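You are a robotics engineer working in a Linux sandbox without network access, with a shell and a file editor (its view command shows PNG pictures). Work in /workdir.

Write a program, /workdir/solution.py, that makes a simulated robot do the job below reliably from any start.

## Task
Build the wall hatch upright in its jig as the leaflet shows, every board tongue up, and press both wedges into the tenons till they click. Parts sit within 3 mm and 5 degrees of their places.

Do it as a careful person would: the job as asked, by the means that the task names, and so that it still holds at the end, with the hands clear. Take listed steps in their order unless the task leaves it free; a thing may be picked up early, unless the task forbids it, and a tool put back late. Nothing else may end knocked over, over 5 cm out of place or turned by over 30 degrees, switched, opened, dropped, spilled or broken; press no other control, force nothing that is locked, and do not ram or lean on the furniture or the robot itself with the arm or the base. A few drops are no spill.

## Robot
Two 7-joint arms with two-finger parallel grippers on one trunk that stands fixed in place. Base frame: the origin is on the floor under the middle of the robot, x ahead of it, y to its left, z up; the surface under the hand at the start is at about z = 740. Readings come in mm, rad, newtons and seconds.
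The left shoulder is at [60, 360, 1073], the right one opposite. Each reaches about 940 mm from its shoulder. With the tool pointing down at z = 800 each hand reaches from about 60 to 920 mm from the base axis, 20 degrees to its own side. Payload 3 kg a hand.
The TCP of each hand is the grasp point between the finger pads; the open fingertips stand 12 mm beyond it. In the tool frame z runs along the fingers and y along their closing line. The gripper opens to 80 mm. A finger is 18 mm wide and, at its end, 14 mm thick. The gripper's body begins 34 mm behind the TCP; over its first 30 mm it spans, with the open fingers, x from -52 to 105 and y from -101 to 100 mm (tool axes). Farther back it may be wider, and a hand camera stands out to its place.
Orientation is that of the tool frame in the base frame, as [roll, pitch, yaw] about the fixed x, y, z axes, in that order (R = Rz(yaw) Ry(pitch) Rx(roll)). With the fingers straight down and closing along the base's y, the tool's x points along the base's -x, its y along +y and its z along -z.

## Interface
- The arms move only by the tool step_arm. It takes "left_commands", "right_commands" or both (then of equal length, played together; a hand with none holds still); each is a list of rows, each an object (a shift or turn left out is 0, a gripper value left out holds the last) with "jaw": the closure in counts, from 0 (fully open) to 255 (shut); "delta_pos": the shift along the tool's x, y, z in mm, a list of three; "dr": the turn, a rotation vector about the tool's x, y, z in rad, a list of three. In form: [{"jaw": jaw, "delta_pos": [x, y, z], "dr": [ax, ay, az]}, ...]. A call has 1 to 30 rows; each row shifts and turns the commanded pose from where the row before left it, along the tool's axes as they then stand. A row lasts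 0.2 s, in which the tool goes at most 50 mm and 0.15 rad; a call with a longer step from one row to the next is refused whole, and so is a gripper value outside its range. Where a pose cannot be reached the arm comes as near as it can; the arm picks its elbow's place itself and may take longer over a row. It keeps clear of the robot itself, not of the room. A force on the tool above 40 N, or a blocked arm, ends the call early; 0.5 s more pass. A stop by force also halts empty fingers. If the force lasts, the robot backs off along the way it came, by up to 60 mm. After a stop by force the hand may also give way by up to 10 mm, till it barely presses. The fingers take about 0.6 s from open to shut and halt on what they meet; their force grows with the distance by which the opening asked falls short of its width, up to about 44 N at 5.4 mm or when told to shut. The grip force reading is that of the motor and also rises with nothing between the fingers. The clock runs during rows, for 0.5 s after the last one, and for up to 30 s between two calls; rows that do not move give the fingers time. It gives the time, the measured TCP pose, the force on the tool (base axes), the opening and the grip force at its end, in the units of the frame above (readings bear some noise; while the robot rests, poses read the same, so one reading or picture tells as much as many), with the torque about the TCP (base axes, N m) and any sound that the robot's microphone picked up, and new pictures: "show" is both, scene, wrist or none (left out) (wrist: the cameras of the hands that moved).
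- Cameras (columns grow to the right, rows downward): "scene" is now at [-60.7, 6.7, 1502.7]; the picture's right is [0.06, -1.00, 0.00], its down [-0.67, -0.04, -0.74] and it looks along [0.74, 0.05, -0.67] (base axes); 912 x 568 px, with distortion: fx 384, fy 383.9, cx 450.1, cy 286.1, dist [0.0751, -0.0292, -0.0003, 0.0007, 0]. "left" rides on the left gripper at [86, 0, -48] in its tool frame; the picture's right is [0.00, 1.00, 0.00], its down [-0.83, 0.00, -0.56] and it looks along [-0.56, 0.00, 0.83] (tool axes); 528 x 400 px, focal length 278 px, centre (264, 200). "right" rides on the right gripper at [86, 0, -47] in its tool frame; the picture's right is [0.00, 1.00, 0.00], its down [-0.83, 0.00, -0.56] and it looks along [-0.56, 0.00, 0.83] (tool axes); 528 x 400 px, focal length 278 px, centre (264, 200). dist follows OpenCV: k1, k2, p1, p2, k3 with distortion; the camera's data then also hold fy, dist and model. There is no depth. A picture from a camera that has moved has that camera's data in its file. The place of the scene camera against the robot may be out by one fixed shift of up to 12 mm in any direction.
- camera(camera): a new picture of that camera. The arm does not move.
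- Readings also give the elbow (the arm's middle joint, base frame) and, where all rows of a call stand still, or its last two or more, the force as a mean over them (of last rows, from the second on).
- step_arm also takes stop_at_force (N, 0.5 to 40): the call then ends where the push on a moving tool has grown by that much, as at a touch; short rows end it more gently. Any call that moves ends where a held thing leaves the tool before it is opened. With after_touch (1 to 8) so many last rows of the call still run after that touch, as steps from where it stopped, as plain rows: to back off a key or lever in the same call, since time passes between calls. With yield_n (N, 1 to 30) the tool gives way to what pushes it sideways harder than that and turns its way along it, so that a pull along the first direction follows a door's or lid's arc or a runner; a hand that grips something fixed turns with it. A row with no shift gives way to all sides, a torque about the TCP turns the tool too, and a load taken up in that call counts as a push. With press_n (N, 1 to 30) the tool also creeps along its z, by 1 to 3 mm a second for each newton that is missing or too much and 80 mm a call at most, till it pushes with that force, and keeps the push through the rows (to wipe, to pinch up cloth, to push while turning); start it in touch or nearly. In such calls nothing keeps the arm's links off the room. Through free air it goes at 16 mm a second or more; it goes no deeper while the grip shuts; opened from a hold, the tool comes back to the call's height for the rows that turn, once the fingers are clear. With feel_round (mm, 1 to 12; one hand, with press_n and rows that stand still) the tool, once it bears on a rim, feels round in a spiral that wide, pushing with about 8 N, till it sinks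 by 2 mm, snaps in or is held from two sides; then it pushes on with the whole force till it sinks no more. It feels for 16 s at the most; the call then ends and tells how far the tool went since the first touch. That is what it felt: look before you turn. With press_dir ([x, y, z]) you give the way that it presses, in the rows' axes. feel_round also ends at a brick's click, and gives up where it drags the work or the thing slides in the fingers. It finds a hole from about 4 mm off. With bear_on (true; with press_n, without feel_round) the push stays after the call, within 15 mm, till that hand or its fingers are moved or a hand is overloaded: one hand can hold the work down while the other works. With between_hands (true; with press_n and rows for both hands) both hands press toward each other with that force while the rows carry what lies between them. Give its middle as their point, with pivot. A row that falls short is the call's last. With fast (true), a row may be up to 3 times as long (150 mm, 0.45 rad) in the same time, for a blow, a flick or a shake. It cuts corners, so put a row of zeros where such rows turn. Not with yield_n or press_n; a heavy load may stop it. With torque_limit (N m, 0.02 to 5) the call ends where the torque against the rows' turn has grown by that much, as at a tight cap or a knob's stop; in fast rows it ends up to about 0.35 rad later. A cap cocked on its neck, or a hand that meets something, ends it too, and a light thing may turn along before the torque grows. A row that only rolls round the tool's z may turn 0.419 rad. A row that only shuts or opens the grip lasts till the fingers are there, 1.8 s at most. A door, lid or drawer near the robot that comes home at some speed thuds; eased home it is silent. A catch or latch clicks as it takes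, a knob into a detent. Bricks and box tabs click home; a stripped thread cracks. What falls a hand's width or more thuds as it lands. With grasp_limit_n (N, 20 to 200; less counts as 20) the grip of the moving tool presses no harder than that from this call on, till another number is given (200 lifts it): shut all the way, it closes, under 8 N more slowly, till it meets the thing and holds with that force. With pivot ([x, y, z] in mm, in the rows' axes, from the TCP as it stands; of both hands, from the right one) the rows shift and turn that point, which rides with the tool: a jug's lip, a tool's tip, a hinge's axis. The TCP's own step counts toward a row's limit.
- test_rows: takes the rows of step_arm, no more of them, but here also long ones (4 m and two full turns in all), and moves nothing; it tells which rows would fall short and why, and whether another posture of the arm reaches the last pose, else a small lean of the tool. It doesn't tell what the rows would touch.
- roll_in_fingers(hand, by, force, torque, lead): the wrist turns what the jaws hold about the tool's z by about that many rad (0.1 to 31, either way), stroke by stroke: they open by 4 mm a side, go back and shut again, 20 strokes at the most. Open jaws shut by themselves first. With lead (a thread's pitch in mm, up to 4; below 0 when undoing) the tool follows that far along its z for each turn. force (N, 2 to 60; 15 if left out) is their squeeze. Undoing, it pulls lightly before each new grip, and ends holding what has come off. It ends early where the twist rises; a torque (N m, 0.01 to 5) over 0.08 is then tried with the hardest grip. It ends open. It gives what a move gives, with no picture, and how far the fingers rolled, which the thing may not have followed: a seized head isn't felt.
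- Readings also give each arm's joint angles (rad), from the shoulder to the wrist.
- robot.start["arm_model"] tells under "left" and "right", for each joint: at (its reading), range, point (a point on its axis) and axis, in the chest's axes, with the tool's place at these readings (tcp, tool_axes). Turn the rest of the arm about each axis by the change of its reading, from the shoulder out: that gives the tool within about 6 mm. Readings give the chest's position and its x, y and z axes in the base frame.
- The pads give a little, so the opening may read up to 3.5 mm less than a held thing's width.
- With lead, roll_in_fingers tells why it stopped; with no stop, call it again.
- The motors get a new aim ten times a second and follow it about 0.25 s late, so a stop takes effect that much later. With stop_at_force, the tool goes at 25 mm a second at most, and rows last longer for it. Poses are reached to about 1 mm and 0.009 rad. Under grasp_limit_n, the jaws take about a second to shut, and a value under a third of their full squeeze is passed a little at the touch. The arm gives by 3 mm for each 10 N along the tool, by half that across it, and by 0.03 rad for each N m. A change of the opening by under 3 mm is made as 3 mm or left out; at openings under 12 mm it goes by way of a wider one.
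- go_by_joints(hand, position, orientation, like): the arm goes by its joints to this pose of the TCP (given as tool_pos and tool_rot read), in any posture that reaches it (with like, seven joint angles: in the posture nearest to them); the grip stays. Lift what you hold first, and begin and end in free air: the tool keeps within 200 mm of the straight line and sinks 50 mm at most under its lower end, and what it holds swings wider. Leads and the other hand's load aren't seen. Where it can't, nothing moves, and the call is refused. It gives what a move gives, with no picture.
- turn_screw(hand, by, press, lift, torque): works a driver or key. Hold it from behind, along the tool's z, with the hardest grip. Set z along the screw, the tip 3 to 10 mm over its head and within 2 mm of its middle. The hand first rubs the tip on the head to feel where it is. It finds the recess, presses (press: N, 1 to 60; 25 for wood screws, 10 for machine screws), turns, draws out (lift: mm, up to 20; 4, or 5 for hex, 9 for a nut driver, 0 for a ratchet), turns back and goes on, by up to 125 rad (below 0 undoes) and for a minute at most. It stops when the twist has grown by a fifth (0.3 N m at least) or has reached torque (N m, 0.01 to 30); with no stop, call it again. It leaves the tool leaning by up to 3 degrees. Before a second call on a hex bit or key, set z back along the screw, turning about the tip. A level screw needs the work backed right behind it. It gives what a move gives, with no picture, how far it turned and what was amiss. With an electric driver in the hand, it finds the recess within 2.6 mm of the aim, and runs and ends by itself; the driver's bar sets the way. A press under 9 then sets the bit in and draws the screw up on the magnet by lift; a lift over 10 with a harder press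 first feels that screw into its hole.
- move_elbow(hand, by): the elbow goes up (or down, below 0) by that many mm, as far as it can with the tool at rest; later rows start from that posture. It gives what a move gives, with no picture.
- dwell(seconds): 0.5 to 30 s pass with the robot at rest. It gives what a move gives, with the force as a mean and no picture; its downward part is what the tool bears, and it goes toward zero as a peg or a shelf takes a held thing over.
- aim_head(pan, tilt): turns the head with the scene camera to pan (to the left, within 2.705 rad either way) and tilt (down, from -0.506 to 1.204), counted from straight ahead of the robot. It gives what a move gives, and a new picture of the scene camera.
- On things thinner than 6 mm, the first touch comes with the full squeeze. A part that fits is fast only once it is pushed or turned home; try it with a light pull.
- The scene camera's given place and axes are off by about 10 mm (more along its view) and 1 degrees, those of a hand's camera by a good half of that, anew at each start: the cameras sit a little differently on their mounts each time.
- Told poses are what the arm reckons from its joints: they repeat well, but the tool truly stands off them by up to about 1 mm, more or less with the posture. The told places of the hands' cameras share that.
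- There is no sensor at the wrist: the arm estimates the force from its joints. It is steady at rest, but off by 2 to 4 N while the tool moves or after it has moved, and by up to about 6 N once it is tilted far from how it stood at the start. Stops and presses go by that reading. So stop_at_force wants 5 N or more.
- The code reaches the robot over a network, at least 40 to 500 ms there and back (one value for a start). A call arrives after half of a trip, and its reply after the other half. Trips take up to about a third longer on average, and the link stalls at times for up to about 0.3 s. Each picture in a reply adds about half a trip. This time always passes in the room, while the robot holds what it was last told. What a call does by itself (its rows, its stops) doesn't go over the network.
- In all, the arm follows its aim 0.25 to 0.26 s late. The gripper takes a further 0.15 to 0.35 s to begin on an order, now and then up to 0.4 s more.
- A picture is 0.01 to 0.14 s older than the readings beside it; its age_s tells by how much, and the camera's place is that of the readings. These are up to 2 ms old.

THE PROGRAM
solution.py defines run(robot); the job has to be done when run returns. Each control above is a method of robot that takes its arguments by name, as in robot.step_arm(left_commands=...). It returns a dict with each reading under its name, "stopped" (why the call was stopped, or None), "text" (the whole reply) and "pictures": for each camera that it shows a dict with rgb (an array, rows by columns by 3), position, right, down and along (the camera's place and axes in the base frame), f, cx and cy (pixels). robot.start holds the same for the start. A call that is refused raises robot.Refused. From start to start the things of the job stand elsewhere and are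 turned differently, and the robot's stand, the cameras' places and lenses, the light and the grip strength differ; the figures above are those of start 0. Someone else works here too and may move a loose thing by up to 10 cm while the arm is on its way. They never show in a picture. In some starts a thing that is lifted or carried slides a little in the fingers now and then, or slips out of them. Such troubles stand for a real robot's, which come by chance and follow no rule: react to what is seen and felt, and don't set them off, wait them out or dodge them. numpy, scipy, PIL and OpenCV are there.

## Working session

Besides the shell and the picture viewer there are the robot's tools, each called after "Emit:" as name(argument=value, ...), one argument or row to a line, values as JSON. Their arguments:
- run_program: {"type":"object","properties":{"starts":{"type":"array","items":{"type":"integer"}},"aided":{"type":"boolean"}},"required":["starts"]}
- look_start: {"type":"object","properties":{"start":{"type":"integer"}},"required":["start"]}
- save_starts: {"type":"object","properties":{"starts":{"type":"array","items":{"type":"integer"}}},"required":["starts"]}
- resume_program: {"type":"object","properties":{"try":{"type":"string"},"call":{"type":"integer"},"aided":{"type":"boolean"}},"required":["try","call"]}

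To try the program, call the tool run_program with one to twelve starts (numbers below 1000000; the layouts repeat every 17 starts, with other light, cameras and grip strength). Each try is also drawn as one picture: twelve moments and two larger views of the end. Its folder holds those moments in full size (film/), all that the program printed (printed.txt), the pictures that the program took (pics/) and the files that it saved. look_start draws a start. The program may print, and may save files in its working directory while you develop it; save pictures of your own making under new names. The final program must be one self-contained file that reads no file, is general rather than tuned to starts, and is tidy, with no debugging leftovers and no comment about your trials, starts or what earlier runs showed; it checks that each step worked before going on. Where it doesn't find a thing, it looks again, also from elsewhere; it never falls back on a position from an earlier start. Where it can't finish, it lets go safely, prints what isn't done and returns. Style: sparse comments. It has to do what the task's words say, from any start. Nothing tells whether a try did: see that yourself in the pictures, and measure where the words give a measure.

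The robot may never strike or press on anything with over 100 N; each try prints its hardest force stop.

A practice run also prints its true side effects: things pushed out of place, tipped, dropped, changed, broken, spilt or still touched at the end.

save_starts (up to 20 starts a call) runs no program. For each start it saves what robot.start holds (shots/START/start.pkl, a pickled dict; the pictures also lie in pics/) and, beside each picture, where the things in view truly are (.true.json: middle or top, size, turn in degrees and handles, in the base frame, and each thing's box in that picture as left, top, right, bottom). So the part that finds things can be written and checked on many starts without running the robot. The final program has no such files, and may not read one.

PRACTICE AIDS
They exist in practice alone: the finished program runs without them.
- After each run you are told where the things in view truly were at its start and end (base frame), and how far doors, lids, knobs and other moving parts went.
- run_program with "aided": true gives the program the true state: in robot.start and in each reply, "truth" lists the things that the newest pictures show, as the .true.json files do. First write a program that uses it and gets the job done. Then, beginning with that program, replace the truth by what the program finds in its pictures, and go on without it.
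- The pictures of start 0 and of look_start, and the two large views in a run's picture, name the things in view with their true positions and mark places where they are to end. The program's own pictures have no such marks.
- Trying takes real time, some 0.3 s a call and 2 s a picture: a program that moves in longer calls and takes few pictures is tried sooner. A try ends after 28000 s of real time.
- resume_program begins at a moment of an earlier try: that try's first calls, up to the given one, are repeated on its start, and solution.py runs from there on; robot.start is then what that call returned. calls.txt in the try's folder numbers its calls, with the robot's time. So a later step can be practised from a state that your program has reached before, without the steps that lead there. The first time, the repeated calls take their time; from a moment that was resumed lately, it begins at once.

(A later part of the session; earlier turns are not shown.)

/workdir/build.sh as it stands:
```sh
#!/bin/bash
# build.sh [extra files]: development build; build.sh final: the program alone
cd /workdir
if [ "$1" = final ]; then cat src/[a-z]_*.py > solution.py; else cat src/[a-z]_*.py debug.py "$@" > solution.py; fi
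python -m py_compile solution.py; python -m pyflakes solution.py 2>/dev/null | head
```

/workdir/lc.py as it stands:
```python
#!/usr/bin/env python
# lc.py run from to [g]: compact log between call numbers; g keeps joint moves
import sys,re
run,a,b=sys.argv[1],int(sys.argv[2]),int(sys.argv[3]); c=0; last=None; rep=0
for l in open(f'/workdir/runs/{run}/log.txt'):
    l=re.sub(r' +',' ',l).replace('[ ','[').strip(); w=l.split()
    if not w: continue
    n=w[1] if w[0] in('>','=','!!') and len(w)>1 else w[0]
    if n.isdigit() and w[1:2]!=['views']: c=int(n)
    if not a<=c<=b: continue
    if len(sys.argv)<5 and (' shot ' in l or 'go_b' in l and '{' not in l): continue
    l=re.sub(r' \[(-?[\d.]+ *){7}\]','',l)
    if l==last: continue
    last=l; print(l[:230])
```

```bash
cd /workdir && rm -rf src_bak9 && cp -r src src_bak9 && ./build.sh torture2.py && wc -l solution.py && cat ev.py
```

```text
2170 solution.py
#!/usr/bin/env python
# ev.py run [from to]: main events only
import sys,re
run=sys.argv[1]; a,b=(int(sys.argv[2]),int(sys.argv[3])) if len(sys.argv)>2 else (0,9999); c=0
for l in open(f'/workdir/runs/{run}/log.txt'):
    l=re.sub(r' +',' ',l).replace('[ ','[').strip(); w=l.split()
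    if not w: continue
    n=w[1] if w[0] in('>','=','!!','DROP') and len(w)>1 else w[0]
    if n.isdigit() and w[1:2]!=['views']: c=int(n)
    if not a<=c<=b: continue
    if w[0] in('DROP','NUDGE','FOUND','still','!!','PLACED') or w[0]=='=' and w[2].startswith('plan') or w[0]=='>' and w[2] in('hand_over','put_down','press_home') or 'stopped' in l and 'go_b' in l:
        l=re.sub(r'plan_(pick|nudge) .* ->',r'\1',l).replace('hatch board','').replace('lost track of a','lost').replace('z-axis','z').replace('x-axis','x')
        print(l[:190])
```

Emit:
run_program(
  starts=[104,106,108,110,113,115,116,5004],
  aided=true,
)

```text
start 104: the program ran to its end; ended at 1772 s after 868 calls; force stops 0; side effects: none; picture: runs/033_start104/film.png
truly, at the start (base frame, mm): tongued rail middle [792.0, 208.0, 760.0], turned -3.0 degrees; grooved rail middle [812.0, 453.0, 757.0], turned 14.0 degrees; grooved stile middle [785.0, 274.0, 753.0], turned -90.0 degrees; grooved stile middle [832.0, 360.0, 753.0], turned -85.0 degrees; pale hatch board middle [645.0, -305.0, 769.0], turned -90.0 degrees; pale hatch board middle [695.0, -305.0, 769.0], turned -90.0 degrees; pale hatch board middle [795.0, -305.0, 769.0], turned -90.0 degrees; pale hatch board middle [845.0, -305.0, 769.0], turned -90.0 degrees; slotted hatch board middle [745.0, -305.0, 769.0], turned -90.0 degrees; pale hatch board middle [895.0, -305.0, 769.0], turned -90.0 degrees; tenon wedge middle [660.0, 25.0, 765.0], turned -90.0 degrees; tenon wedge middle [660.0, -25.0, 765.0], turned -90.0 degrees
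truly, at the end (base frame, mm): tongued rail middle [785.0, 0.0, 772.0], turned -90.0 degrees; grooved rail middle [785.0, 0.0, 1020.0], turned -90.0 degrees; grooved stile middle [785.0, 112.0, 896.0], turned -90.0 degrees; grooved stile middle [785.0, -112.0, 896.0], turned 90.0 degrees; pale hatch board middle [785.0, 0.0, 843.0], turned 90.0 degrees; pale hatch board middle [785.0, 0.0, 807.0], turned 90.0 degrees; pale hatch board middle [785.0, 0.0, 879.0], turned 90.0 degrees; pale hatch board middle [785.0, -1.0, 915.0], turned -90.0 degrees; slotted hatch board middle [785.0, 0.0, 951.0], turned 90.0 degrees; pale hatch board middle [785.0, -1.0, 987.0], turned -90.0 degrees; tenon wedge middle [785.0, 116.0, 1036.0], turned -90.0 degrees; tenon wedge middle [785.0, -116.0, 1036.0], turned -90.0 degrees
The hatch is built and both wedges have clicked.
calls 864 clock 1771.9 cpu 383 62:check_pick:lost tongued rail; 261:BLIND board 2; 261:confirm:lost pale board; 325:DROP board 3; 325:lower:lost pale board; 395:DROP board 4; 395:lower:lost pale board; 561:BLIND top rail; 561:confirm:lost grooved rail; 697:BLIND left wedge; 697:confirm:lost wedge; 742:drag

start 106: the program ran to its end; ended at 1433 s after 725 calls; force stops 1, the hardest at 86 N; side effects: none; picture: runs/033_start106/film.png
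truly, at the start (base frame, mm): tongued rail middle [738.0, 192.0, 760.0], turned 14.0 degrees; grooved rail middle [758.0, 421.0, 757.0], turned 9.0 degrees; grooved stile middle [748.0, 279.0, 753.0], turned -87.0 degrees; grooved stile middle [778.0, 351.0, 753.0], turned -90.0 degrees; pale hatch board middle [645.0, -305.0, 769.0], turned -90.0 degrees; pale hatch board middle [695.0, -305.0, 769.0], turned -90.0 degrees; pale hatch board middle [795.0, -305.0, 769.0], turned -90.0 degrees; pale hatch board middle [845.0, -305.0, 769.0], turned -90.0 degrees; slotted hatch board middle [745.0, -305.0, 769.0], turned -90.0 degrees; pale hatch board middle [895.0, -305.0, 769.0], turned -90.0 degrees; tenon wedge middle [660.0, 25.0, 765.0], turned -90.0 degrees; tenon wedge middle [660.0, -25.0, 765.0], turned -90.0 degrees
truly, at the end (base frame, mm): tongued rail middle [785.0, 0.0, 772.0], turned -90.0 degrees; grooved rail middle [785.0, 0.0, 1020.0], turned -90.0 degrees; grooved stile middle [785.0, 112.0, 896.0], turned -90.0 degrees; grooved stile middle [785.0, -112.0, 896.0], turned 90.0 degrees; pale hatch board middle [785.0, -1.0, 843.0], turned 90.0 degrees; pale hatch board middle [785.0, 0.0, 807.0], turned 90.0 degrees; pale hatch board middle [785.0, -1.0, 879.0], turned 90.0 degrees; pale hatch board middle [786.0, -1.0, 915.0], turned -90.0 degrees; slotted hatch board middle [785.0, 0.0, 951.0], turned 90.0 degrees; pale hatch board middle [785.0, 0.0, 987.0], turned -90.0 degrees; tenon wedge middle [785.0, 116.0, 1036.0], turned 89.0 degrees; tenon wedge middle [785.0, -116.0, 1036.0], turned -91.0 degrees
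The hatch is built and both wedges have clicked.
calls 720 clock 1433.2 cpu 263 81:feel tongued rail; 87:BLIND bottom rail; 87:confirm:lost tongued rail; 221:DROP board 1; 221:lower:lost pale board; 335:BLIND board 3; 335:confirm:lost pale board; 402:BLIND board 4; 402:confirm:lost pale board; 588:grasp:lost wedge; 641:BLIND left wedge; 641:confirm:lost wedge

start 108: the program ran to its end; ended at 1588 s after 849 calls; force stops 0; side effects: none; picture: runs/033_start108/film.png
truly, at the start (base frame, mm): tongued rail middle [787.0, 224.0, 760.0], turned -1.0 degrees; grooved rail middle [788.0, 427.0, 757.0], turned 8.0 degrees; grooved stile middle [778.0, 281.0, 753.0], turned -92.0 degrees; grooved stile middle [791.0, 354.0, 753.0], turned -87.0 degrees; pale hatch board middle [645.0, -305.0, 769.0], turned -90.0 degrees; pale hatch board middle [695.0, -305.0, 769.0], turned -90.0 degrees; pale hatch board middle [795.0, -305.0, 769.0], turned -90.0 degrees; pale hatch board middle [845.0, -305.0, 769.0], turned -90.0 degrees; slotted hatch board middle [745.0, -305.0, 769.0], turned -90.0 degrees; pale hatch board middle [895.0, -305.0, 769.0], turned -90.0 degrees; tenon wedge middle [660.0, 25.0, 765.0], turned -90.0 degrees; tenon wedge middle [660.0, -25.0, 765.0], turned -90.0 degrees
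truly, at the end (base frame, mm): tongued rail middle [785.0, 0.0, 772.0], turned -90.0 degrees; grooved rail middle [785.0, 0.0, 1020.0], turned -90.0 degrees; grooved stile middle [785.0, -112.0, 896.0], turned 90.0 degrees; grooved stile middle [785.0, 112.0, 896.0], turned -90.0 degrees; pale hatch board middle [785.0, 0.0, 843.0], turned 90.0 degrees; pale hatch board middle [785.0, 0.0, 807.0], turned 90.0 degrees; pale hatch board middle [785.0, 0.0, 879.0], turned 90.0 degrees; pale hatch board middle [785.0, 0.0, 915.0], turned -90.0 degrees; slotted hatch board middle [785.0, 1.0, 951.0], turned 90.0 degrees; pale hatch board middle [785.0, 1.0, 987.0], turned -90.0 degrees; tenon wedge middle [785.0, 116.0, 1036.0], turned -90.0 degrees; tenon wedge middle [785.0, -116.0, 1036.0], turned -89.0 degrees
The hatch is built and both wedges have clicked.
calls 841 clock 1587.7 cpu 331 94:grasp:lost stile; 125:feel stile; 250:BLIND board 1; 250:confirm:lost pale board; 308:BLIND board 2; 308:confirm:lost pale board; 377:DROP board 3; 377:lower:lost pale board; 445:DROP board 4; 445:lower:lost pale board; 508:DROP board 5; 508:lower:lost slotted board; 619:BLIND top rail; 619:confirm:lost grooved rail; 723:BLIND left wedge; 723:confirm:lost wedge; 830:feel wedge

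start 110: the program ran to its end; ended at 1574 s after 862 calls; force stops 0; side effects: none; picture: runs/033_start110/film.png
truly, at the start (base frame, mm): tongued rail middle [787.0, 197.0, 760.0], turned 1.0 degrees; grooved rail middle [809.0, 436.0, 757.0], turned 7.0 degrees; grooved stile middle [791.0, 263.0, 753.0], turned -84.0 degrees; grooved stile middle [778.0, 352.0, 753.0], turned -85.0 degrees; pale hatch board middle [645.0, -305.0, 769.0], turned -90.0 degrees; pale hatch board middle [695.0, -305.0, 769.0], turned -90.0 degrees; pale hatch board middle [795.0, -305.0, 769.0], turned -90.0 degrees; pale hatch board middle [845.0, -305.0, 769.0], turned -90.0 degrees; slotted hatch board middle [745.0, -305.0, 769.0], turned -90.0 degrees; pale hatch board middle [895.0, -305.0, 769.0], turned -90.0 degrees; tenon wedge middle [660.0, 25.0, 765.0], turned -90.0 degrees; tenon wedge middle [660.0, -25.0, 765.0], turned -90.0 degrees
truly, at the end (base frame, mm): tongued rail middle [785.0, 0.0, 772.0], turned -90.0 degrees; grooved rail middle [785.0, 0.0, 1020.0], turned -90.0 degrees; grooved stile middle [785.0, -112.0, 896.0], turned 90.0 degrees; grooved stile middle [785.0, 112.0, 896.0], turned -90.0 degrees; pale hatch board middle [785.0, 0.0, 843.0], turned 90.0 degrees; pale hatch board middle [785.0, -1.0, 807.0], turned 90.0 degrees; pale hatch board middle [785.0, 0.0, 879.0], turned 90.0 degrees; pale hatch board middle [785.0, 0.0, 915.0], turned -90.0 degrees; slotted hatch board middle [785.0, 1.0, 951.0], turned 90.0 degrees; pale hatch board middle [785.0, 1.0, 987.0], turned -90.0 degrees; tenon wedge middle [785.0, 116.0, 1036.0], turned -90.0 degrees; tenon wedge middle [785.0, -116.0, 1036.0], turned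 -89.0 degrees
The hatch is built and both wedges have clicked.
calls 855 clock 1574.2 cpu 355 79:feel tongued rail; 195:DROP board 1; 195:lower:lost pale board; 302:DROP board 3; 302:lower:lost pale board; 372:BLIND board 4; 372:confirm:lost pale board; 488:DROP board 6; 500:insert:lost pale board; 644:BLIND right wedge; 644:confirm:lost wedge; 766:feel wedge; 773:BLIND left wedge; 773:confirm:lost wedge

start 113: the program crashed; ended at 219 s after 119 calls; force stops 0; side effects: none; picture: runs/033_start113/film.png
truly, at the start (base frame, mm): tongued rail middle [748.0, 196.0, 760.0], turned -1.0 degrees; grooved rail middle [740.0, 424.0, 757.0], turned -4.0 degrees; grooved stile middle [760.0, 269.0, 753.0], turned -94.0 degrees; grooved stile middle [740.0, 342.0, 753.0], turned -87.0 degrees; pale hatch board middle [645.0, -305.0, 769.0], turned -90.0 degrees; pale hatch board middle [695.0, -305.0, 769.0], turned -90.0 degrees; pale hatch board middle [795.0, -305.0, 769.0], turned -90.0 degrees; pale hatch board middle [845.0, -305.0, 769.0], turned -90.0 degrees; slotted hatch board middle [745.0, -305.0, 769.0], turned -90.0 degrees; pale hatch board middle [895.0, -305.0, 769.0], turned -90.0 degrees; tenon wedge middle [660.0, 25.0, 765.0], turned -90.0 degrees; tenon wedge middle [660.0, -25.0, 765.0], turned -90.0 degrees
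truly, at the end (base frame, mm): tongued rail middle [785.0, 0.0, 772.0], turned -90.0 degrees; grooved rail middle [740.0, 424.0, 757.0], turned -4.0 degrees; grooved stile middle [760.0, 269.0, 753.0], turned -94.0 degrees; grooved stile middle [740.0, 342.0, 753.0], turned -87.0 degrees; pale hatch board middle [645.0, -305.0, 769.0], turned -90.0 degrees; pale hatch board middle [695.0, -305.0, 769.0], turned -90.0 degrees; pale hatch board middle [795.0, -305.0, 769.0], turned -90.0 degrees; pale hatch board middle [845.0, -305.0, 769.0], turned -90.0 degrees; slotted hatch board middle [745.0, -305.0, 769.0], turned -90.0 degrees; pale hatch board middle [895.0, -305.0, 769.0], turned -90.0 degrees; tenon wedge middle [660.0, 25.0, 765.0], turned -90.0 degrees; tenon wedge middle [660.0, -25.0, 765.0], turned -90.0 degrees
calls 119 clock 219.0 cpu 88 66:grasp:lost tongued rail; 102:insert:lost tongued rail; 119:confirm:'NoneType' object has no attribute 'na
Traceback (most recent call last):
  File "solution.py", line 2145, in run
    try: _run(Spy(robot))
         ~~~~^^^^^^^^^^^^
  File "solution.py", line 2033, in run
    job.fill(step)
    ~~~~~~~~^^^^^^
  File "solution.py", line 2009, in fill
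    self.advance(seats)
    ~~~~~~~~~~~~^^^^^^^
  File "solution.py", line 1983, in advance
    return self.confirm(seat, part, self.arms[int(part.middle[1] < 0)])
           ~~~~~~~~~~~~^^^^^^^^^^^^^^^^^^^^^^^^^^^^^^^^^^^^^^^^^^^^^^^^
  File "solution.py", line 2063, in g
    try: r = f(*a, **k)
             ~^^^^^^^^^
  File "solution.py", line 1945, in confirm
    self.locate_seated(part, self.supports(seat), observer, 1 + bool(attempt))
    ~~~~~~~~~~~~~~~~~~^^^^^^^^^^^^^^^^^^^^^^^^^^^^^^^^^^^^^^^^^^^^^^^^^^^^^^^^
  File "solution.py", line 2159, in ls2
    if T.seat.name not in T.done and T.rng.random() < (0.9 if T.seat.name == 'board 4' else 0.3):
       ^^^^^^^^^^^
AttributeError: 'NoneType' object has no attribute 'name'

start 115: the program ran to its end; ended at 1402 s after 735 calls; force stops 0; side effects: none; picture: runs/033_start115/film.png
truly, at the start (base frame, mm): tongued rail middle [765.0, 216.0, 760.0], turned 2.0 degrees; grooved rail middle [736.0, 433.0, 757.0], turned -6.0 degrees; grooved stile middle [785.0, 280.0, 753.0], turned -91.0 degrees; grooved stile middle [765.0, 346.0, 753.0], turned -92.0 degrees; pale hatch board middle [645.0, -305.0, 769.0], turned -90.0 degrees; pale hatch board middle [695.0, -305.0, 769.0], turned -90.0 degrees; pale hatch board middle [795.0, -305.0, 769.0], turned -90.0 degrees; pale hatch board middle [845.0, -305.0, 769.0], turned -90.0 degrees; slotted hatch board middle [745.0, -305.0, 769.0], turned -90.0 degrees; pale hatch board middle [895.0, -305.0, 769.0], turned -90.0 degrees; tenon wedge middle [660.0, 25.0, 765.0], turned -90.0 degrees; tenon wedge middle [660.0, -25.0, 765.0], turned -90.0 degrees
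truly, at the end (base frame, mm): tongued rail middle [785.0, -1.0, 772.0], turned -90.0 degrees; grooved rail middle [785.0, 0.0, 1020.0], turned 90.0 degrees; grooved stile middle [785.0, -113.0, 897.0], turned 90.0 degrees; grooved stile middle [785.0, 111.0, 897.0], turned -90.0 degrees; pale hatch board middle [785.0, -1.0, 843.0], turned 90.0 degrees; pale hatch board middle [785.0, 0.0, 807.0], turned 90.0 degrees; pale hatch board middle [785.0, -1.0, 879.0], turned 90.0 degrees; pale hatch board middle [785.0, 0.0, 915.0], turned -90.0 degrees; slotted hatch board middle [785.0, 0.0, 951.0], turned 90.0 degrees; pale hatch board middle [785.0, -1.0, 987.0], turned -90.0 degrees; tenon wedge middle [785.0, 115.0, 1036.0], turned -89.0 degrees; tenon wedge middle [785.0, -116.0, 1036.0], turned -90.0 degrees
The hatch is built and both wedges have clicked.
calls 733 clock 1401.8 cpu 294 81:BLIND bottom rail; 81:confirm:lost tongued rail; 184:BLIND right stile; 184:confirm:lost stile; 244:BLIND board 1; 244:confirm:lost pale board; 317:BLIND board 2; 317:confirm:lost pale board; 508:BLIND board 6; 508:confirm:lost pale board; 612:BLIND right wedge; 612:confirm:lost wedge

start 116: the program ran to its end; ended at 1875 s after 991 calls; force stops 0; side effects: none; picture: runs/033_start116/film.png
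truly, at the start (base frame, mm): tongued rail middle [762.0, 212.0, 760.0], turned -6.0 degrees; grooved rail middle [726.0, 425.0, 757.0], turned -1.0 degrees; grooved stile middle [766.0, 284.0, 753.0], turned -88.0 degrees; grooved stile middle [814.0, 367.0, 753.0], turned -90.0 degrees; pale hatch board middle [645.0, -305.0, 769.0], turned -90.0 degrees; pale hatch board middle [695.0, -305.0, 769.0], turned -90.0 degrees; pale hatch board middle [795.0, -305.0, 769.0], turned -90.0 degrees; pale hatch board middle [845.0, -305.0, 769.0], turned -90.0 degrees; slotted hatch board middle [745.0, -305.0, 769.0], turned -90.0 degrees; pale hatch board middle [895.0, -305.0, 769.0], turned -90.0 degrees; tenon wedge middle [660.0, 25.0, 765.0], turned -90.0 degrees; tenon wedge middle [660.0, -25.0, 765.0], turned -90.0 degrees
truly, at the end (base frame, mm): tongued rail middle [785.0, 0.0, 772.0], turned -90.0 degrees; grooved rail middle [785.0, 0.0, 1020.0], turned 90.0 degrees; grooved stile middle [785.0, 112.0, 896.0], turned -90.0 degrees; grooved stile middle [785.0, -113.0, 896.0], turned 90.0 degrees; pale hatch board middle [785.0, 1.0, 843.0], turned 90.0 degrees; pale hatch board middle [785.0, 0.0, 807.0], turned 90.0 degrees; pale hatch board middle [785.0, -1.0, 879.0], turned 90.0 degrees; pale hatch board middle [785.0, 1.0, 915.0], turned 90.0 degrees; slotted hatch board middle [785.0, 0.0, 951.0], turned 90.0 degrees; pale hatch board middle [786.0, 0.0, 987.0], turned -90.0 degrees; tenon wedge middle [785.0, 116.0, 1036.0], turned -90.0 degrees; tenon wedge middle [785.0, -117.0, 1036.0], turned -90.0 degrees
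The hatch is built and both wedges have clicked.
calls 985 clock 1874.5 cpu 390 197:BLIND board 1; 197:confirm:lost pale board; 308:DROP board 3; 308:lower:lost pale board; 358:insert:lost pale board; 389:drag; 472:hand_over:no free way for the right arm; 474:hand_over:lost pale board; 535:BLIND board 4; 535:confirm:lost pale board; 603:DROP board 5; 603:lower:lost slotted board; 756:BLIND right wedge; 756:confirm:lost wedge; 885:BLIND left wedge; 885:confirm:lost wedge

start 5004: the program ran to its end; ended at 2083 s after 1110 calls; force stops 1, the hardest at 48 N; side effects: none; picture: runs/033_start5004/film.png
truly, at the start (base frame, mm): tongued rail middle [787.0, 224.0, 760.0], turned -1.0 degrees; grooved rail middle [788.0, 427.0, 757.0], turned 8.0 degrees; grooved stile middle [778.0, 281.0, 753.0], turned -92.0 degrees; grooved stile middle [791.0, 354.0, 753.0], turned -87.0 degrees; pale hatch board middle [645.0, -305.0, 769.0], turned -90.0 degrees; pale hatch board middle [695.0, -305.0, 769.0], turned -90.0 degrees; pale hatch board middle [795.0, -305.0, 769.0], turned -90.0 degrees; pale hatch board middle [845.0, -305.0, 769.0], turned -90.0 degrees; slotted hatch board middle [745.0, -305.0, 769.0], turned -90.0 degrees; pale hatch board middle [895.0, -305.0, 769.0], turned -90.0 degrees; tenon wedge middle [660.0, 25.0, 765.0], turned -90.0 degrees; tenon wedge middle [660.0, -25.0, 765.0], turned -90.0 degrees
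truly, at the end (base frame, mm): tongued rail middle [785.0, 0.0, 772.0], turned -90.0 degrees; grooved rail middle [785.0, 0.0, 1020.0], turned 90.0 degrees; grooved stile middle [785.0, 112.0, 896.0], turned -90.0 degrees; grooved stile middle [785.0, -112.0, 896.0], turned 90.0 degrees; pale hatch board middle [786.0, 0.0, 843.0], turned 90.0 degrees; pale hatch board middle [785.0, 0.0, 807.0], turned 90.0 degrees; pale hatch board middle [786.0, 0.0, 879.0], turned 90.0 degrees; pale hatch board middle [786.0, 1.0, 915.0], turned -90.0 degrees; slotted hatch board middle [785.0, 0.0, 951.0], turned 90.0 degrees; pale hatch board middle [785.0, 1.0, 987.0], turned -90.0 degrees; tenon wedge middle [785.0, 116.0, 1036.0], turned -91.0 degrees; tenon wedge middle [785.0, -116.0, 1036.0], turned -90.0 degrees
The hatch is built and both wedges have clicked.
calls 1102 clock 2083.2 cpu 463 239:BLIND board 2; 239:confirm:lost pale board; 311:DROP board 3; 311:lower:lost pale board; 376:DROP board 4; 376:lower:lost pale board; 486:measure:lost pale board; 551:drag; 579:drag; 652:DROP board 6; 666:not made out pale board; 673:BUMP stopped (left hand): the force on the to; 673:hand_over:lost pale board; 719:insert:lost grooved rail; 829:BLIND right wedge; 829:confirm:lost wedge; 1025:BLIND left wedge; 1025:confirm:lost wedge
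```

```bash
cd /workdir && grep -n "stopped" runs/033_start106/log.txt | cut -c1-260 | tail -30; ./ev.py 033_start106 560 725
```

```text
146:      81 168.5 l step [785.0, 24.2, 799.0] w 25.7 [-0.9, -0.7, 0.2] [ 0.35  1.17  0.11  0.93  0.07  0.97 -1.23] {'stopped in row 1 (left hand)': "the force on the tool changed by as much as was asked; the commanded pose now lies on the row's line, as far a
148:      82 187.0 l step [785.0, 24.2, 774.8] w 25.7 [-0.5, -0.3, -0.9] [ 0.33  1.23  0.13  0.9   0.05  0.95 -1.22] {'the left tool went since the first touch': [-0.1, -0.4, -1.0], 'stopped in row 3 (left hand)': 'it sank and bears again, or is held from two 
961:      586 1181.7 l step [662.0, 25.9, 796.5] w 0.0 [1.7, 0.6, 5.8] [ 0.34  0.78  0.16  1.7   0.06  0.59 -1.14] {'stops so far': '1, the hardest at 86 N', 'stopped in row 1 (left hand)': 'the force on the tool passed its limit at 86 N (the readings are from
PLACED right wedge [0. -0. 0. 0. 0. 0.] cpu 227
= 579 pick [wedge[659.9 24.2 764.8] left 2 0 ..5]
!! 588 grasp Lost lost wedge
FOUND wedge[659.8 25.5 765. ] span [0.02 0.09 1. ] up [-0.02 -0.09 1. ] ('tenon wedge', [660.0, 26.0, 765.0], -90.0, 8)
= 607 pick [wedge[659.8 25.5 765. ] left 8 0 ..5]
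DROP 641 blind left wedge
!! 641 confirm Lost lost wedge
still missing ['wedge'] [('tenon wedge', [785.0, 116.0, 1037.0], 89.0, 0), ('leaflet', [1048.0, 310.0, 873.0], -87.0, 0)]
still missing ['wedge'] [('tenon wedge', [785.0, 116.0, 1037.0], 89.0, 0), ('leaflet', [1048.0, 310.0, 873.0], -87.0, 0)]
FOUND wedge[785.2 115.5 1037.2] span [-0. 0.01 1. ] up [0. -0.01 1. ] ('tenon wedge', [785.0, 116.0, 1037.0], 89.0, 0)
> 711 press_home wedge[785.1 115.9 1037.3] [0. 0. 0.] 1.2
PLACED left wedge [-0.1 -0. 1.2 -0.3 -0. -0.2] cpu 263
```

```bash
cd /workdir && ./lc.py 033_start5004 630 700 g | cut -c1-230
```

```text
630 1197.8 r go_b [618.8, -216.4, 1009.0] w 55.4 [0.3, -1.1, -1.5]
631 1199.5 r go_b [502.4, -429.8, 1070.9] w 55.4 [-0.2, 0.2, -0.5]
632 1202.1 l go_b [654.0, 25.4, 942.6] w 11.3 [-0.6, 0.0, -0.7]
633 1206.0 l go_b [690.6, -42.6, 1021.0] w 11.3 [0.7, 0.5, -0.3]
634 1209.1 l go_b [744.0, 24.7, 1036.1] w 11.3 [-0.7, -1.0, -1.1]
> 634 measure left [[stile[784.7 111.7 894.9] stile[784.8 -112.3 894.9]] 0.8] {}
635 shot left
636 1212.1 r go_b [520.1, -214.5, 1000.9] w 55.4 [-1.1, -0.4, -0.3]
637 1214.1 r go_b [575.2, -62.8, 1009.0] w 55.4 [0.0, -0.5, 0.2]
638 1216.2 r go_b [660.8, -48.5, 983.1] w 55.4 [2.3, -0.4, 1.7]
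639 1217.4 r step [660.6, -48.5, 983.2] w 80.0 [2.3, -0.3, 1.8]
640 shot right
641 1220.7 r go_b [615.0, -18.4, 995.7] w 80.0 [3.1, -1.0, 1.6]
642 1223.1 r go_b [409.0, 105.5, 971.4] w 80.0 [1.0, -0.2, 1.1]
643 1225.4 r go_b [310.4, -14.2, 843.4] w 80.0 [-1.4, 1.9, 0.7]
644 1227.7 r go_b [493.6, -115.7, 831.2] w 80.0 [0.6, 1.4, -0.6]
645 1230.1 r go_b [645.4, 70.0, 1020.6] w 80.0 [4.3, -0.2, 1.8]
646 1231.0 r go_b [658.3, 62.2, 982.6] w 80.0 [3.4, 0.3, 2.9]
647 shot right
3 views pale board[743.7 -1. 1026.5] E(1034 0.63 0.72 0.98)
in hand change pale board[743.7 -1. 1026.5] 4.0s
truth pale hatch board [744.0, -1.0, 1029.0] -90.0 0
648 1233.0 l step [745.0, 26.0, 1035.9] w 11.3 [-1.2, -1.2, 0.3]
649 1235.3 l step [784.9, 26.2, 1035.2] w 11.3 [0.5, -0.9, -1.4]
650 1236.7 l step [784.9, 26.4, 1019.3] w 11.3 [-1.3, -1.1, -0.3]
= 650 lower left 1019.2 9 -> 0.1
> 650 measure left [[stile[784.6 112. 894.8] stile[784.8 -112.1 894.9]]] {'stay': True}
651 shot left
652 shot right
2 views pale board[784.6 0.7 1009.3] E(795 0.68 0.87 0.98)
in hand change pale board[784.6 0.7 1009.3] 0.3s
truth pale hatch board [785.0, 1.0, 1011.0] -90.0 0
DROP 652 pale board[784.6 0.7 1009.3]
653 1241.1 l step [785.7, 26.8, 1019.1] w 2.3 [-1.6, 0.2, 1.3] {'stopped in row 2 (left hand)': "the force on the tool changed by as much as was asked; the commanded pose now lies on the row's line, as far along as the tool got"}
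= 653 lower left 991.2 16 -> 27.9
= 653 enter left board 6 994.2 0 -> False
654 1242.2 l step [784.5, 25.9, 1034.4] w 2.3 [-0.2, -0.7, -1.3]
655 1243.4 l step [752.0, 27.5, 1036.0] w 2.0 [25.4, -3.5, -2.6]
> 655 measure left [] {}
656 shot left
657 shot right
2 views pale board[751.4 1.9 1033.8] E(-117 0.18 0.19 0.38)
2 views pale board[751.2 32.1 1032.3] E(-389 0.12 0.00 0.41)
2 views pale board[755.4 116.8 1044.3] E(-122 0.16 0.20 0.02)
2 views pale board[751.7 -8.3 1119.8] E(-150 0.13 0.23 0.42)
2 views pale board[756.7 -1.7 1116.9] E(-136 0.11 0.25 0.30)
658 shot right
659 1250.5 r go_b [636.3, -112.0, 899.5] w 80.0 [2.9, 0.4, 2.0]
660 1252.8 r go_b [520.6, -205.2, 847.3] w 80.0 [-1.4, 1.5, 0.3]
661 1255.0 r go_b [550.6, -199.6, 913.7] w 80.0 [-2.1, -0.3, -1.0]
662 1257.2 r go_b [692.4, -157.1, 1207.3] w 80.0 [-1.4, -1.6, -0.2]
663 shot right
4 views pale board[752.5 6.8 1034.7] E(-268 0.21 0.25 0.37)
4 views pale board[750.6 125.2 1046.7] E(-255 0.17 0.18 0.07)
4 views pale board[753.3 120.3 1045.2] E(-233 0.15 0.16 0.05)
4 views pale board[748.4 9.3 1122.7] E(-234 0.15 0.28 0.21)
4 views pale board[749.3 -0.9 1120.4] E(-262 0.13 0.30 0.16)
664 shot right
665 1262.3 r go_b [648.8, -112.9, 1184.1] w 80.0 [1.1, -0.9, -1.1]
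666 shot right
6 views pale board[753.2 6.8 1034.9] E(-254 0.25 0.24 0.42)
6 views pale board[748.5 118.7 1043.1] E(-207 0.19 0.30 0.13)
6 views pale board[746.5 128.7 1043.9] E(-188 0.28 0.25 0.04)
6 views pale board[749.8 17.1 1120.1] E(-365 0.16 0.20 0.36)
6 views pale board[750.3 74. 1159.9] E(-23 0.22 0.35 nan)
!! 666 not made out
> 666 measure left [] {}
667 shot left
668 shot right
2 views pale board[751.9 2.5 1034.9] E(-10 0.20 0.36 0.56)
2 views pale board[754.1 5.6 1016.2] E(-43 0.24 0.34 0.83)
2 views pale board[753.4 2.9 1009.8] E(207 0.29 0.40 0.90)
2 views pale board[753.5 40.8 1084.6] E(-117 0.23 0.27 0.49)
2 views pale board[757. 7.1 1017.2] E(152 0.39 0.53 0.81)
669 shot right
670 1270.3 r go_b [630.8, -135.4, 1059.5] w 80.0 [-1.0, -0.2, -0.6]
671 1272.0 r go_b [676.2, -177.9, 1059.9] w 80.0 [0.9, 0.3, 0.4]
672 shot right
4 views pale board[752.7 -0.8 1036.2] E(83 0.28 0.31 0.41)
4 views pale board[750.2 6. 1008.4] E(375 0.34 0.39 0.96)
4 views pale board[749.8 6.1 1014.2] E(164 0.34 0.35 0.88)
4 views pale board[753.4 40.2 1083.8] E(-208 0.20 0.38 0.43)
4 views pale board[751.1 49. 1080.6] E(-22 0.24 0.42 0.71)
in hand change pale board[750.2 6. 1008.4] 5.0s
truth pale hatch board [756.0, 3.0, 1007.0] -89.0 13
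> 672 hand_over left [board 6]
673 1277.3 l go_b [741.3, 22.3, 1043.4] w 0.0 [-1.8, -4.1, -0.5] {'stops so far': '1, the hardest at 48 N', 'stopped (left hand)': 'the force on the tool passed its limit at 48 N (the readings are from after the stop); the command
!! 673 hand_over Lost lost track of a pale board
> 673 search [board 6]
> 673 look_round 330
674 1279.1 l go_b [774.3, 67.8, 1078.8] w 0.0 [-0.4, -0.6, -0.1] {'stops so far': '1, the hardest at 48 N'}
675 1280.3 l go_b [850.6, 182.5, 1102.3] w 0.0 [-1.5, -1.8, 0.0] {'stops so far': '1, the hardest at 48 N'}
676 1282.1 l go_b [793.1, 189.1, 891.4] w 0.0 [0.0, 1.9, 0.9] {'stops so far': '1, the hardest at 48 N'}
677 1283.5 l step [793.1, 188.9, 891.1] w 79.6 [-0.2, 0.7, 2.2] {'stops so far': '1, the hardest at 48 N'}
678 shot left
679 1287.2 l go_b [795.9, 233.5, 1061.3] w 79.6 [-1.6, 0.0, 1.0] {'stops so far': '1, the hardest at 48 N'}
680 1289.5 l go_b [697.2, 75.8, 1099.7] w 79.6 [-0.6, 0.4, -0.4] {'stops so far': '1, the hardest at 48 N'}
681 1290.8 l go_b [682.3, -16.0, 983.3] w 79.6 [-0.9, -1.1, -0.8] {'stops so far': '1, the hardest at 48 N'}
682 shot left
683 1292.7 l go_b [662.4, 23.4, 944.9] w 79.6 [0.2, -1.4, -1.6] {'stops so far': '1, the hardest at 48 N'}
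684 1294.4 l go_b [597.6, 98.1, 919.7] w 79.6 [-1.1, -0.5, -1.7] {'stops so far': '1, the hardest at 48 N'}
685 shot left
686 1298.2 r go_b [766.9, -177.7, 945.2] w 80.0 [0.9, -0.8, 0.2] {'stops so far': '1, the hardest at 48 N'}
687 1300.8 r go_b [790.8, -180.0, 905.9] w 80.0 [-1.1, -0.4, 0.4] {'stops so far': '1, the hardest at 48 N'}
688 shot right
689 1303.5 r go_b [786.8, -150.6, 928.9] w 80.0 [0.5, -0.2, 0.2] {'stops so far': '1, the hardest at 48 N'}
690 1305.1 r go_b [744.1, -173.0, 904.6] w 80.0 [1.3, -0.1, 1.2] {'stops so far': '1, the hardest at 48 N'}
691 1306.8 r go_b [611.9, -167.4, 872.1] w 80.0 [2.2, -0.7, 0.9] {'stops so far': '1, the hardest at 48 N'}
692 shot right
693 1309.6 l go_b [502.9, 428.9, 1070.6] w 79.6 [-1.7, -0.8, -0.5] {'stops so far': '1, the hardest at 48 N'}
694 1312.2 r go_b [611.5, -70.9, 964.3] w 80.0 [0.2, -1.6, -0.7] {'stops so far': '1, the hardest at 48 N'}
695 1314.8 r go_b [620.8, -74.0, 914.8] w 80.0 [-2.0, -0.4, -1.0] {'stops so far': '1, the hardest at 48 N'}
696 1317.2 r go_b [677.1, 39.2, 981.1] w 80.0 [1.1, -0.9, -1.5] {'stops so far': '1, the hardest at 48 N'}
697 shot right
6 views wedge[660.3 24.4 764.8] E(86 0.67 0.67 0.97)
6 views wedge[660. -25.7 765.1] E(87 0.65 0.64 0.93)
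6 views grooved rail[788. 430.1 755.8] E(188 0.60 0.65 0.95)
6 views pale board[785.3 0.2 984.8] E(190 0.85 nan 1.00)
FOUND pale board[785.3 0.2 984.8] span [-0. 1. -0.] up [0. -0. 1.] ('pale hatch board', [786.0, 1.0, 987.0], -90.0, 0)
> 697 confirm board 6 pale board[785.3 0.2 984.8] left
> 697 locate_seated pale board[785.3 0.2 984.8] [stile[784.7 112.1 894.8] stile[784.9 -112. 895. ]] left 1
698 1321.2 l go_b [555.9, 262.3, 975.5] w 79.6 [-0.3, 0.6, 0.1] {'stops so far': '1, the hardest at 48 N'}
699 1323.3 l go_b [699.4, 213.5, 960.2] w 79.6 [-1.3, 1.7, 0.7] {'stops so far': '1, the hardest at 48 N'}
700 shot left
```

```bash
cd /workdir && ./lc.py 033_start106 578 612 g | cut -c1-330; sed -n 961p runs/033_start106/log.txt; ls runs/033_start106/pics | tail -60 | head -30; grep -n "^ *58[0-9] " runs/033_start106/calls.txt
```

```text
578 1166.6 r step [786.7, -118.3, 1056.4] w 24.6 [-0.9, 0.7, 1.8]
579 1167.9 r step [785.4, -118.3, 1080.1] w 24.6 [0.4, 0.6, 1.7]
> 579 confirm right wedge wedge[785.3 -117.2 1036.2] left
PLACED right wedge cpu 227
= 579 plan_pick [wedge[659.9 24.2 764.8]] [left wedge] 1.0 -> [wedge[659.9 24.2 764.8] left 2 0 ..5]
> 579 grasp wedge[659.9 24.2 764.8] left 2 0 . 9
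580 1170.8 l go_b [677.6, 29.6, 872.2] w 80.0 [-0.2, 0.8, -0.7]
581 1173.3 l go_b [659.8, 24.1, 840.1] w 80.0 [-1.0, 0.5, -0.5]
582 1174.8 l step [659.8, 24.1, 840.2] w 21.8 [-1.2, 0.6, -0.3]
> 582 check_pick left wedge[659.9 24.2 764.8]
583 shot left
1 views wedge[659.6 24.1 764.9] E(33 0.69 0.68 1.00)
584 1176.4 l step [659.9, 24.2, 840.2] w 21.8 [-0.7, 0.2, -0.6]
585 1179.5 l step [659.8, 24.0, 785.4] w 21.8 [-1.2, 0.7, 1.0]
586 1181.7 l step [662.0, 25.9, 796.5] w 0.0 [1.7, 0.6, 5.8] {'stops so far': '1, the hardest at 86 N', 'stopped in row 1 (left hand)': 'the force on the tool passed its limit at 86 N (the readings are from after the stop); the co
587 1183.4 l step [662.0, 25.9, 796.5] w 21.8 [0.0, 0.1, 0.2] {'stops so far': '1, the hardest at 86 N'}
588 1184.7 l step [658.4, 24.4, 838.4] w 21.8 [-1.1, 0.0, -0.8] {'stops so far': '1, the hardest at 86 N'}
!! 588 grasp Lost lost track of a wedge
> 588 search [left wedge]
> 588 look_round 330
589 1187.0 r go_b [691.0, -301.3, 1111.2] w 24.6 [-0.5, 1.4, 2.3] {'stops so far': '1, the hardest at 86 N'}
590 1189.2 r go_b [502.0, -430.1, 1070.0] w 24.6 [-0.5, 1.6, 1.2] {'stops so far': '1, the hardest at 86 N'}
591 1191.5 l go_b [617.4, 12.2, 990.4] w 21.8 [-1.1, 1.6, -1.4] {'stops so far': '1, the hardest at 86 N'}
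592 1193.0 l step [617.5, 12.4, 990.4] w 79.6 [-0.3, 1.5, -0.9] {'stops so far': '1, the hardest at 86 N'}
593 shot left
594 1195.1 l go_b [526.6, -96.8, 917.4] w 79.6 [1.0, 4.2, -1.1] {'stops so far': '1, the hardest at 86 N'}
595 shot left
596 1197.5 l go_b [547.8, 37.4, 914.6] w 79.6 [0.6, -0.1, -0.2] {'stops so far': '1, the hardest at 86 N'}
597 1199.5 l go_b [584.3, 143.6, 950.3] w 79.6 [-1.6, -0.8, -1.6] {'stops so far': '1, the hardest at 86 N'}
598 shot left
599 1201.8 l go_b [501.0, 431.0, 1070.5] w 79.6 [-0.1, 0.5, 0.0] {'stops so far': '1, the hardest at 86 N'}
600 1204.2 r go_b [494.5, 6.6, 931.3] w 24.6 [-0.4, -1.3, 1.7] {'stops so far': '1, the hardest at 86 N'}
601 1205.8 r step [494.9, 6.6, 931.0] w 79.6 [-0.1, -1.2, 1.7] {'stops so far': '1, the hardest at 86 N'}
602 shot right
603 1209.7 r go_b [626.4, -146.0, 885.9] w 79.6 [-0.5, 1.1, 1.9] {'stops so far': '1, the hardest at 86 N'}
604 1211.8 r go_b [711.7, -165.4, 897.2] w 79.6 [-2.0, 0.5, -0.5] {'stops so far': '1, the hardest at 86 N'}
605 shot right
606 1214.8 r go_b [664.3, -143.7, 928.9] w 79.6 [-0.7, 0.5, 0.3] {'stops so far': '1, the hardest at 86 N'}
607 shot right
6 views wedge[786. 114.2 1036.3] E(0 nan nan nan)
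6 views wedge[659.8 25.5 765. ] E(84 0.71 0.65 0.96)
FOUND wedge[659.8 25.5 765. ] span up ('tenon wedge', [660.0, 26.0, 765.0], -90.0, 8)
= 607 plan_pick [wedge[659.8 25.5 765. ]] [left wedge] 2.0 -> [wedge[659.8 25.5 765. ] left 8 0 ..5]
> 607 grasp wedge[659.8 25.5 765. ] left 8 0 . 9
608 1218.5 l go_b [594.4, 290.1, 1001.4] w 79.6 [-1.1, 0.8, 0.0] {'stops so far': '1, the hardest at 86 N'}
609 1220.2 l go_b [610.5, 109.1, 883.0] w 79.6 [-0.9, -1.0, 0.2] {'stops so far': '1, the hardest at 86 N'}
610 1221.4 l go_b [660.2, 27.4, 841.2] w 79.6 [-1.1, 1.5, 0.6] {'stops so far': '1, the hardest at 86 N'}
611 1223.1 l step [660.0, 27.3, 841.7] w 22.2 [-1.1, 0.1, -0.4] {'stops so far': '1, the hardest at 86 N'}
> 611 check_pick left wedge[659.8 25.5 765. ]
612 shot left
1 views wedge[659.1 25.9 765. ] E(21 nan 0.66 0.88)
      586 1181.7 l step [662.0, 25.9, 796.5] w 0.0 [1.7, 0.6, 5.8] [ 0.34  0.78  0.16  1.7   0.06  0.59 -1.14] {'stops so far': '1, the hardest at 86 N', 'stopped in row 1 (left hand)': 'the force on the tool passed its limit at 86 N (the readings are from after the stop); the commanded pose is now the measured one'}
667_right.json
667_right.png
672_left.json
672_left.png
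678_left.json
678_left.png
681_right.json
681_right.png
685_left.json
685_left.png
689_right.json
689_right.png
694_right.json
694_right.png
698_left.json
698_left.png
699_right.json
699_right.png
706_left.json
706_left.png
708_left.json
708_left.png
712_left.json
712_left.png
718_right.json
718_right.png
720_right.json
720_right.png
722_right.json
722_right.png
580:580 1166.6 s step_arm
581:581 1167.9 s step_arm
582:582 1170.8 s go_by_joints
583:583 1173.3 s go_by_joints
584:584 1174.8 s step_arm
585:585 1175.1 s camera
586:586 1176.4 s step_arm
587:587 1179.5 s step_arm
588:588 1181.7 s step_arm
589:589 1183.4 s step_arm
```

```bash
cd /workdir && grep -h "passed its limit at" runs/*/log.txt | grep -o "limit at [0-9]* N" | sort | uniq -c | sort -k4 -n; grep -l "passed its limit at" runs/*/log.txt; cat debug.py
```

```text
     27 limit at 40 N
      2 limit at 44 N
      1 limit at 45 N
      1 limit at 48 N
      1 limit at 52 N
      1 limit at 54 N
      1 limit at 58 N
      1 limit at 59 N
      1 limit at 60 N
      1 limit at 86 N
runs/021_start1/log.txt
runs/022_start2/log.txt
runs/023_start13/log.txt
runs/023_start3/log.txt
runs/023_start6/log.txt
runs/023_start7/log.txt
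runs/024_start15/log.txt
runs/029_start105/log.txt
runs/029_start114/log.txt
runs/033_start106/log.txt
runs/033_start5004/log.txt


# ======== development harness (not part of the final program)
import sys, pickle, builtins, time, traceback
_log = open('log.txt', 'w', buffering=1)
np.set_printoptions(precision=2, suppress=True, linewidth=250)
def log(*a): builtins.print(*a, file=_log)
def print(*a): log(*a); builtins.print(*a)
def six(T): return np.r_[T[:3, 3], np.degrees(rotation_vector(T[:3, :3]))].round(1)
class D: calls = 0; job = None; truth = None; truths = {}; clock = 0; events = []; t0 = time.process_time()
def brief(x):
    if isinstance(x, Thing): return f'{x.kind.name}{x.middle.round(1)}'
    if isinstance(x, (Arm, Seat, Kind)): return x.name
    if isinstance(x, Evidence): return 'E(%d %.2f %.2f %.2f)' % x
    if isinstance(x, np.ndarray): return str(x[:3, 3].round(1)) if x.shape == (4, 4) else str(x.round(1)) if x.size < 4 else '.'
    if isinstance(x, (list, tuple)): return '[' + ' '.join(brief(y) for y in x[:4]) + (f' ..{len(x)}]' if len(x) > 4 else ']')
    if isinstance(x, float): return '%.1f' % x
    return str(x) if isinstance(x, (int, np.integer, str, bool, type(None))) else '.'
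def traced(cls, name, after=False):
    f = getattr(cls, name); static = isinstance(cls.__dict__.get(name), staticmethod)
    def g(*a, **k):
        head = name + ' ' + ' '.join(brief(x) for x in (*a[0 if static or cls is Arm else 1:], *k.values()))
        if not after: log('>', D.calls, head)
        try: r = f(*a, **k)
        except Exception as e:
            if not getattr(e, 'told', 0):
                e.told = 1; log('!!', D.calls, name, type(e).__name__, e); D.events.append(f'{D.calls}:{name}:{e}')
                if not isinstance(e, (Trouble, Unfinishable)): log(traceback.format_exc())
            raise
        if after: log('=', D.calls, head, '->', brief(r))
        return r
    setattr(cls, name, staticmethod(g) if static else g)
for n in 'survey calibrate search look_round grasp nudge put_down hand_over insert confirm press_home check_pick locate_seated let_go'.split(): traced(Job, n)
traced(Job, 'enter', True); traced(Arm, 'lower', True); traced(Planner, 'plan_pick', True); traced(Planner, 'plan_nudge', True)
_feel = Arm.feel_in
def feel_in(self): D.events.append(f'{D.calls}:feel {self.load.kind.name}'); _feel(self)
Arm.feel_in = feel_in
_measure = Job.measure
def measure(self, arm, *a, **k):
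    log('>', D.calls, 'measure', arm.name, brief(a[:2]), k); g = arm.grip; t = time.process_time()
    try: ok = _measure(self, arm, *a, **k)
    except Trouble as e:
        if not getattr(e, 'told', 0): e.told = 1; log('!!', e); D.events.append(f'{D.calls}:measure:{e}')
        raise
    if not ok: log('!!', D.calls, 'not made out'); D.events.append(f'{D.calls}:not made out {arm.load.kind.name}'); return ok
    if norm(rotation_vector((inv(arm.grip) @ g)[:3, :3])) > 2: D.events.append(f'{D.calls}:FLIP')
    log('  in hand change', six(inv(arm.grip) @ g), brief(arm.load), '%.1fs' % (time.process_time() - t))
    for t in D.truth or []:
        if norm(arm.load.middle - t['centre']) < 15: log('   truth', t['name'], t['centre'], t['yaw'], t['tilt'])
    return ok
Job.measure = measure
_evidence = evidence
def evidence(views, thing, others):
    r = _evidence(views, thing, others)
    if sys._getframe(1).f_code.co_name not in ('<lambda>', '<dictcomp>') and not (sys._getframe(1).f_code.co_name == 'find_part' and r.speaks_against): log('   ', len(views), 'views', brief(thing), brief(r))
    return r
_accept = Job.accept
def accept(self, seat, part):
    log('PLACED', seat.name, six(inv(seat.home(part)) @ part.pose), 'cpu %.0f' % (time.process_time() - D.t0)); _accept(self, seat, part)
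Job.accept = accept
_fm = Job.find_missing
def find_missing(self, views, *a):
    old = list(self.things); _fm(self, views, *a)
    for t in self.things:
        if t not in old and len(old) > 8:
            near = min(D.truths.values(), key=lambda u: norm(t.middle - u['centre']), default=None)
            log('  FOUND', brief(t), 'span', unit(t.span).round(2), 'up', t.pose[2, :3].round(2), near and (near['name'], near['centre'], near['yaw'], near['tilt']))
    if self.missing(): log('  still missing', [k.name for k in self.missing()], [(u['name'], u['centre'], u['yaw'], u['tilt']) for u in D.truths.values() if all(norm(t.middle - u['centre']) > 8 for t in self.things)])
Job.find_missing = find_missing
_nudge = Job.nudge
def nudge(self, part, pose, press, on_top):
    way = (press[2][-2] - press[2][2])[:3, 3]; D.events.append(f"{D.calls}:{on_top and 'drag' or 'push'}")
    log('  NUDGE', on_top, 'from', part.middle.round(), unit(part.span).round(2), 'press', press[2][2][:3, 3].round(), press[2][2][:3, 2].round(2), 'way', way.round(), 'to', carry(pose, part.kind.middle).round(), unit(Thing(part.kind, pose).span).round(2)); _nudge(self, part, pose, press, on_top)
Job.nudge = nudge
_search = Job.search
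def search(self, seats): D.truths = {}; return _search(self, seats)
Job.search = search
class Spy:
    def __init__(s, robot): s.robot, s.start, s.Refused = robot, robot.start, robot.Refused
    def __getattr__(s, name):
        def f(**k):
            SABOTAGE(s, name, k)
            try: r = getattr(s.robot, name)(**k)
            except s.Refused as e: log('REFUSED', name, e); raise
            D.calls += 1; D.clock = r.get('clock', D.clock)
            odd = {a: b for a, b in r.items() if a not in s.start and 'mean' not in a and 'allow' not in a and a != 'truth'}
            if name == 'camera':
                D.truth = r.get('truth'); J = D.job; D.truths.update({tuple(u['centre']): u for u in D.truth or []})
                p = dict(r['pictures'][k['camera']]); p['rgb'] = cv2.imencode('.png', p['rgb'])[1]
                pickle.dump(dict(cam=k['camera'], picture=p, truth=D.truth, things=[(t.kind.name, t.pose) for t in J.things], front=J.front, sides=J.sides, table=J.table, unexplored=J.unexplored, placed={n: J.things.index(t) for n, t in J.placed.items()},
                    arms={a.name: dict(q=a.q, pose=a.pose, width=a.width, mount=a.mount, tint=a.bench_tint, load=J.things.index(a.load) if a.load else None) for a in J.arms}),
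                    open('%03d_%s.pkl' % (D.calls, k['camera']), 'wb'))
                log('     ', D.calls, 'shot', k['camera'])
            else:
                h = k.get('hand') or ('left' if 'left_commands' in k else 'right')
                log('     ', D.calls, r['clock'], h[0], name[:4], r[h + '_tool_pos'], 'w', r[h + '_width'], r[h + '_wrist_force'], np.array(r[h + '_joint angles']), str(odd or '')[:260])
                if name == 'go_by_joints' and r['stopped'] and 'left the tool' not in r['stopped']: D.events.append(f'{D.calls}:BUMP {r["stopped"][:40]}')
            return r
        return f
_init = Job.__init__
def init(self, robot): D.job = self; _init(self, robot)
Job.__init__ = init
_run = run
def SABOTAGE(spy, name, k): pass
def run(robot):
    try: _run(Spy(robot))
    finally: print('calls', D.calls, 'clock', D.clock, 'cpu %.0f' % (time.process_time() - D.t0), '; '.join(e.replace('lost track of a', 'lost')[:50] for e in D.events[:24]))
```

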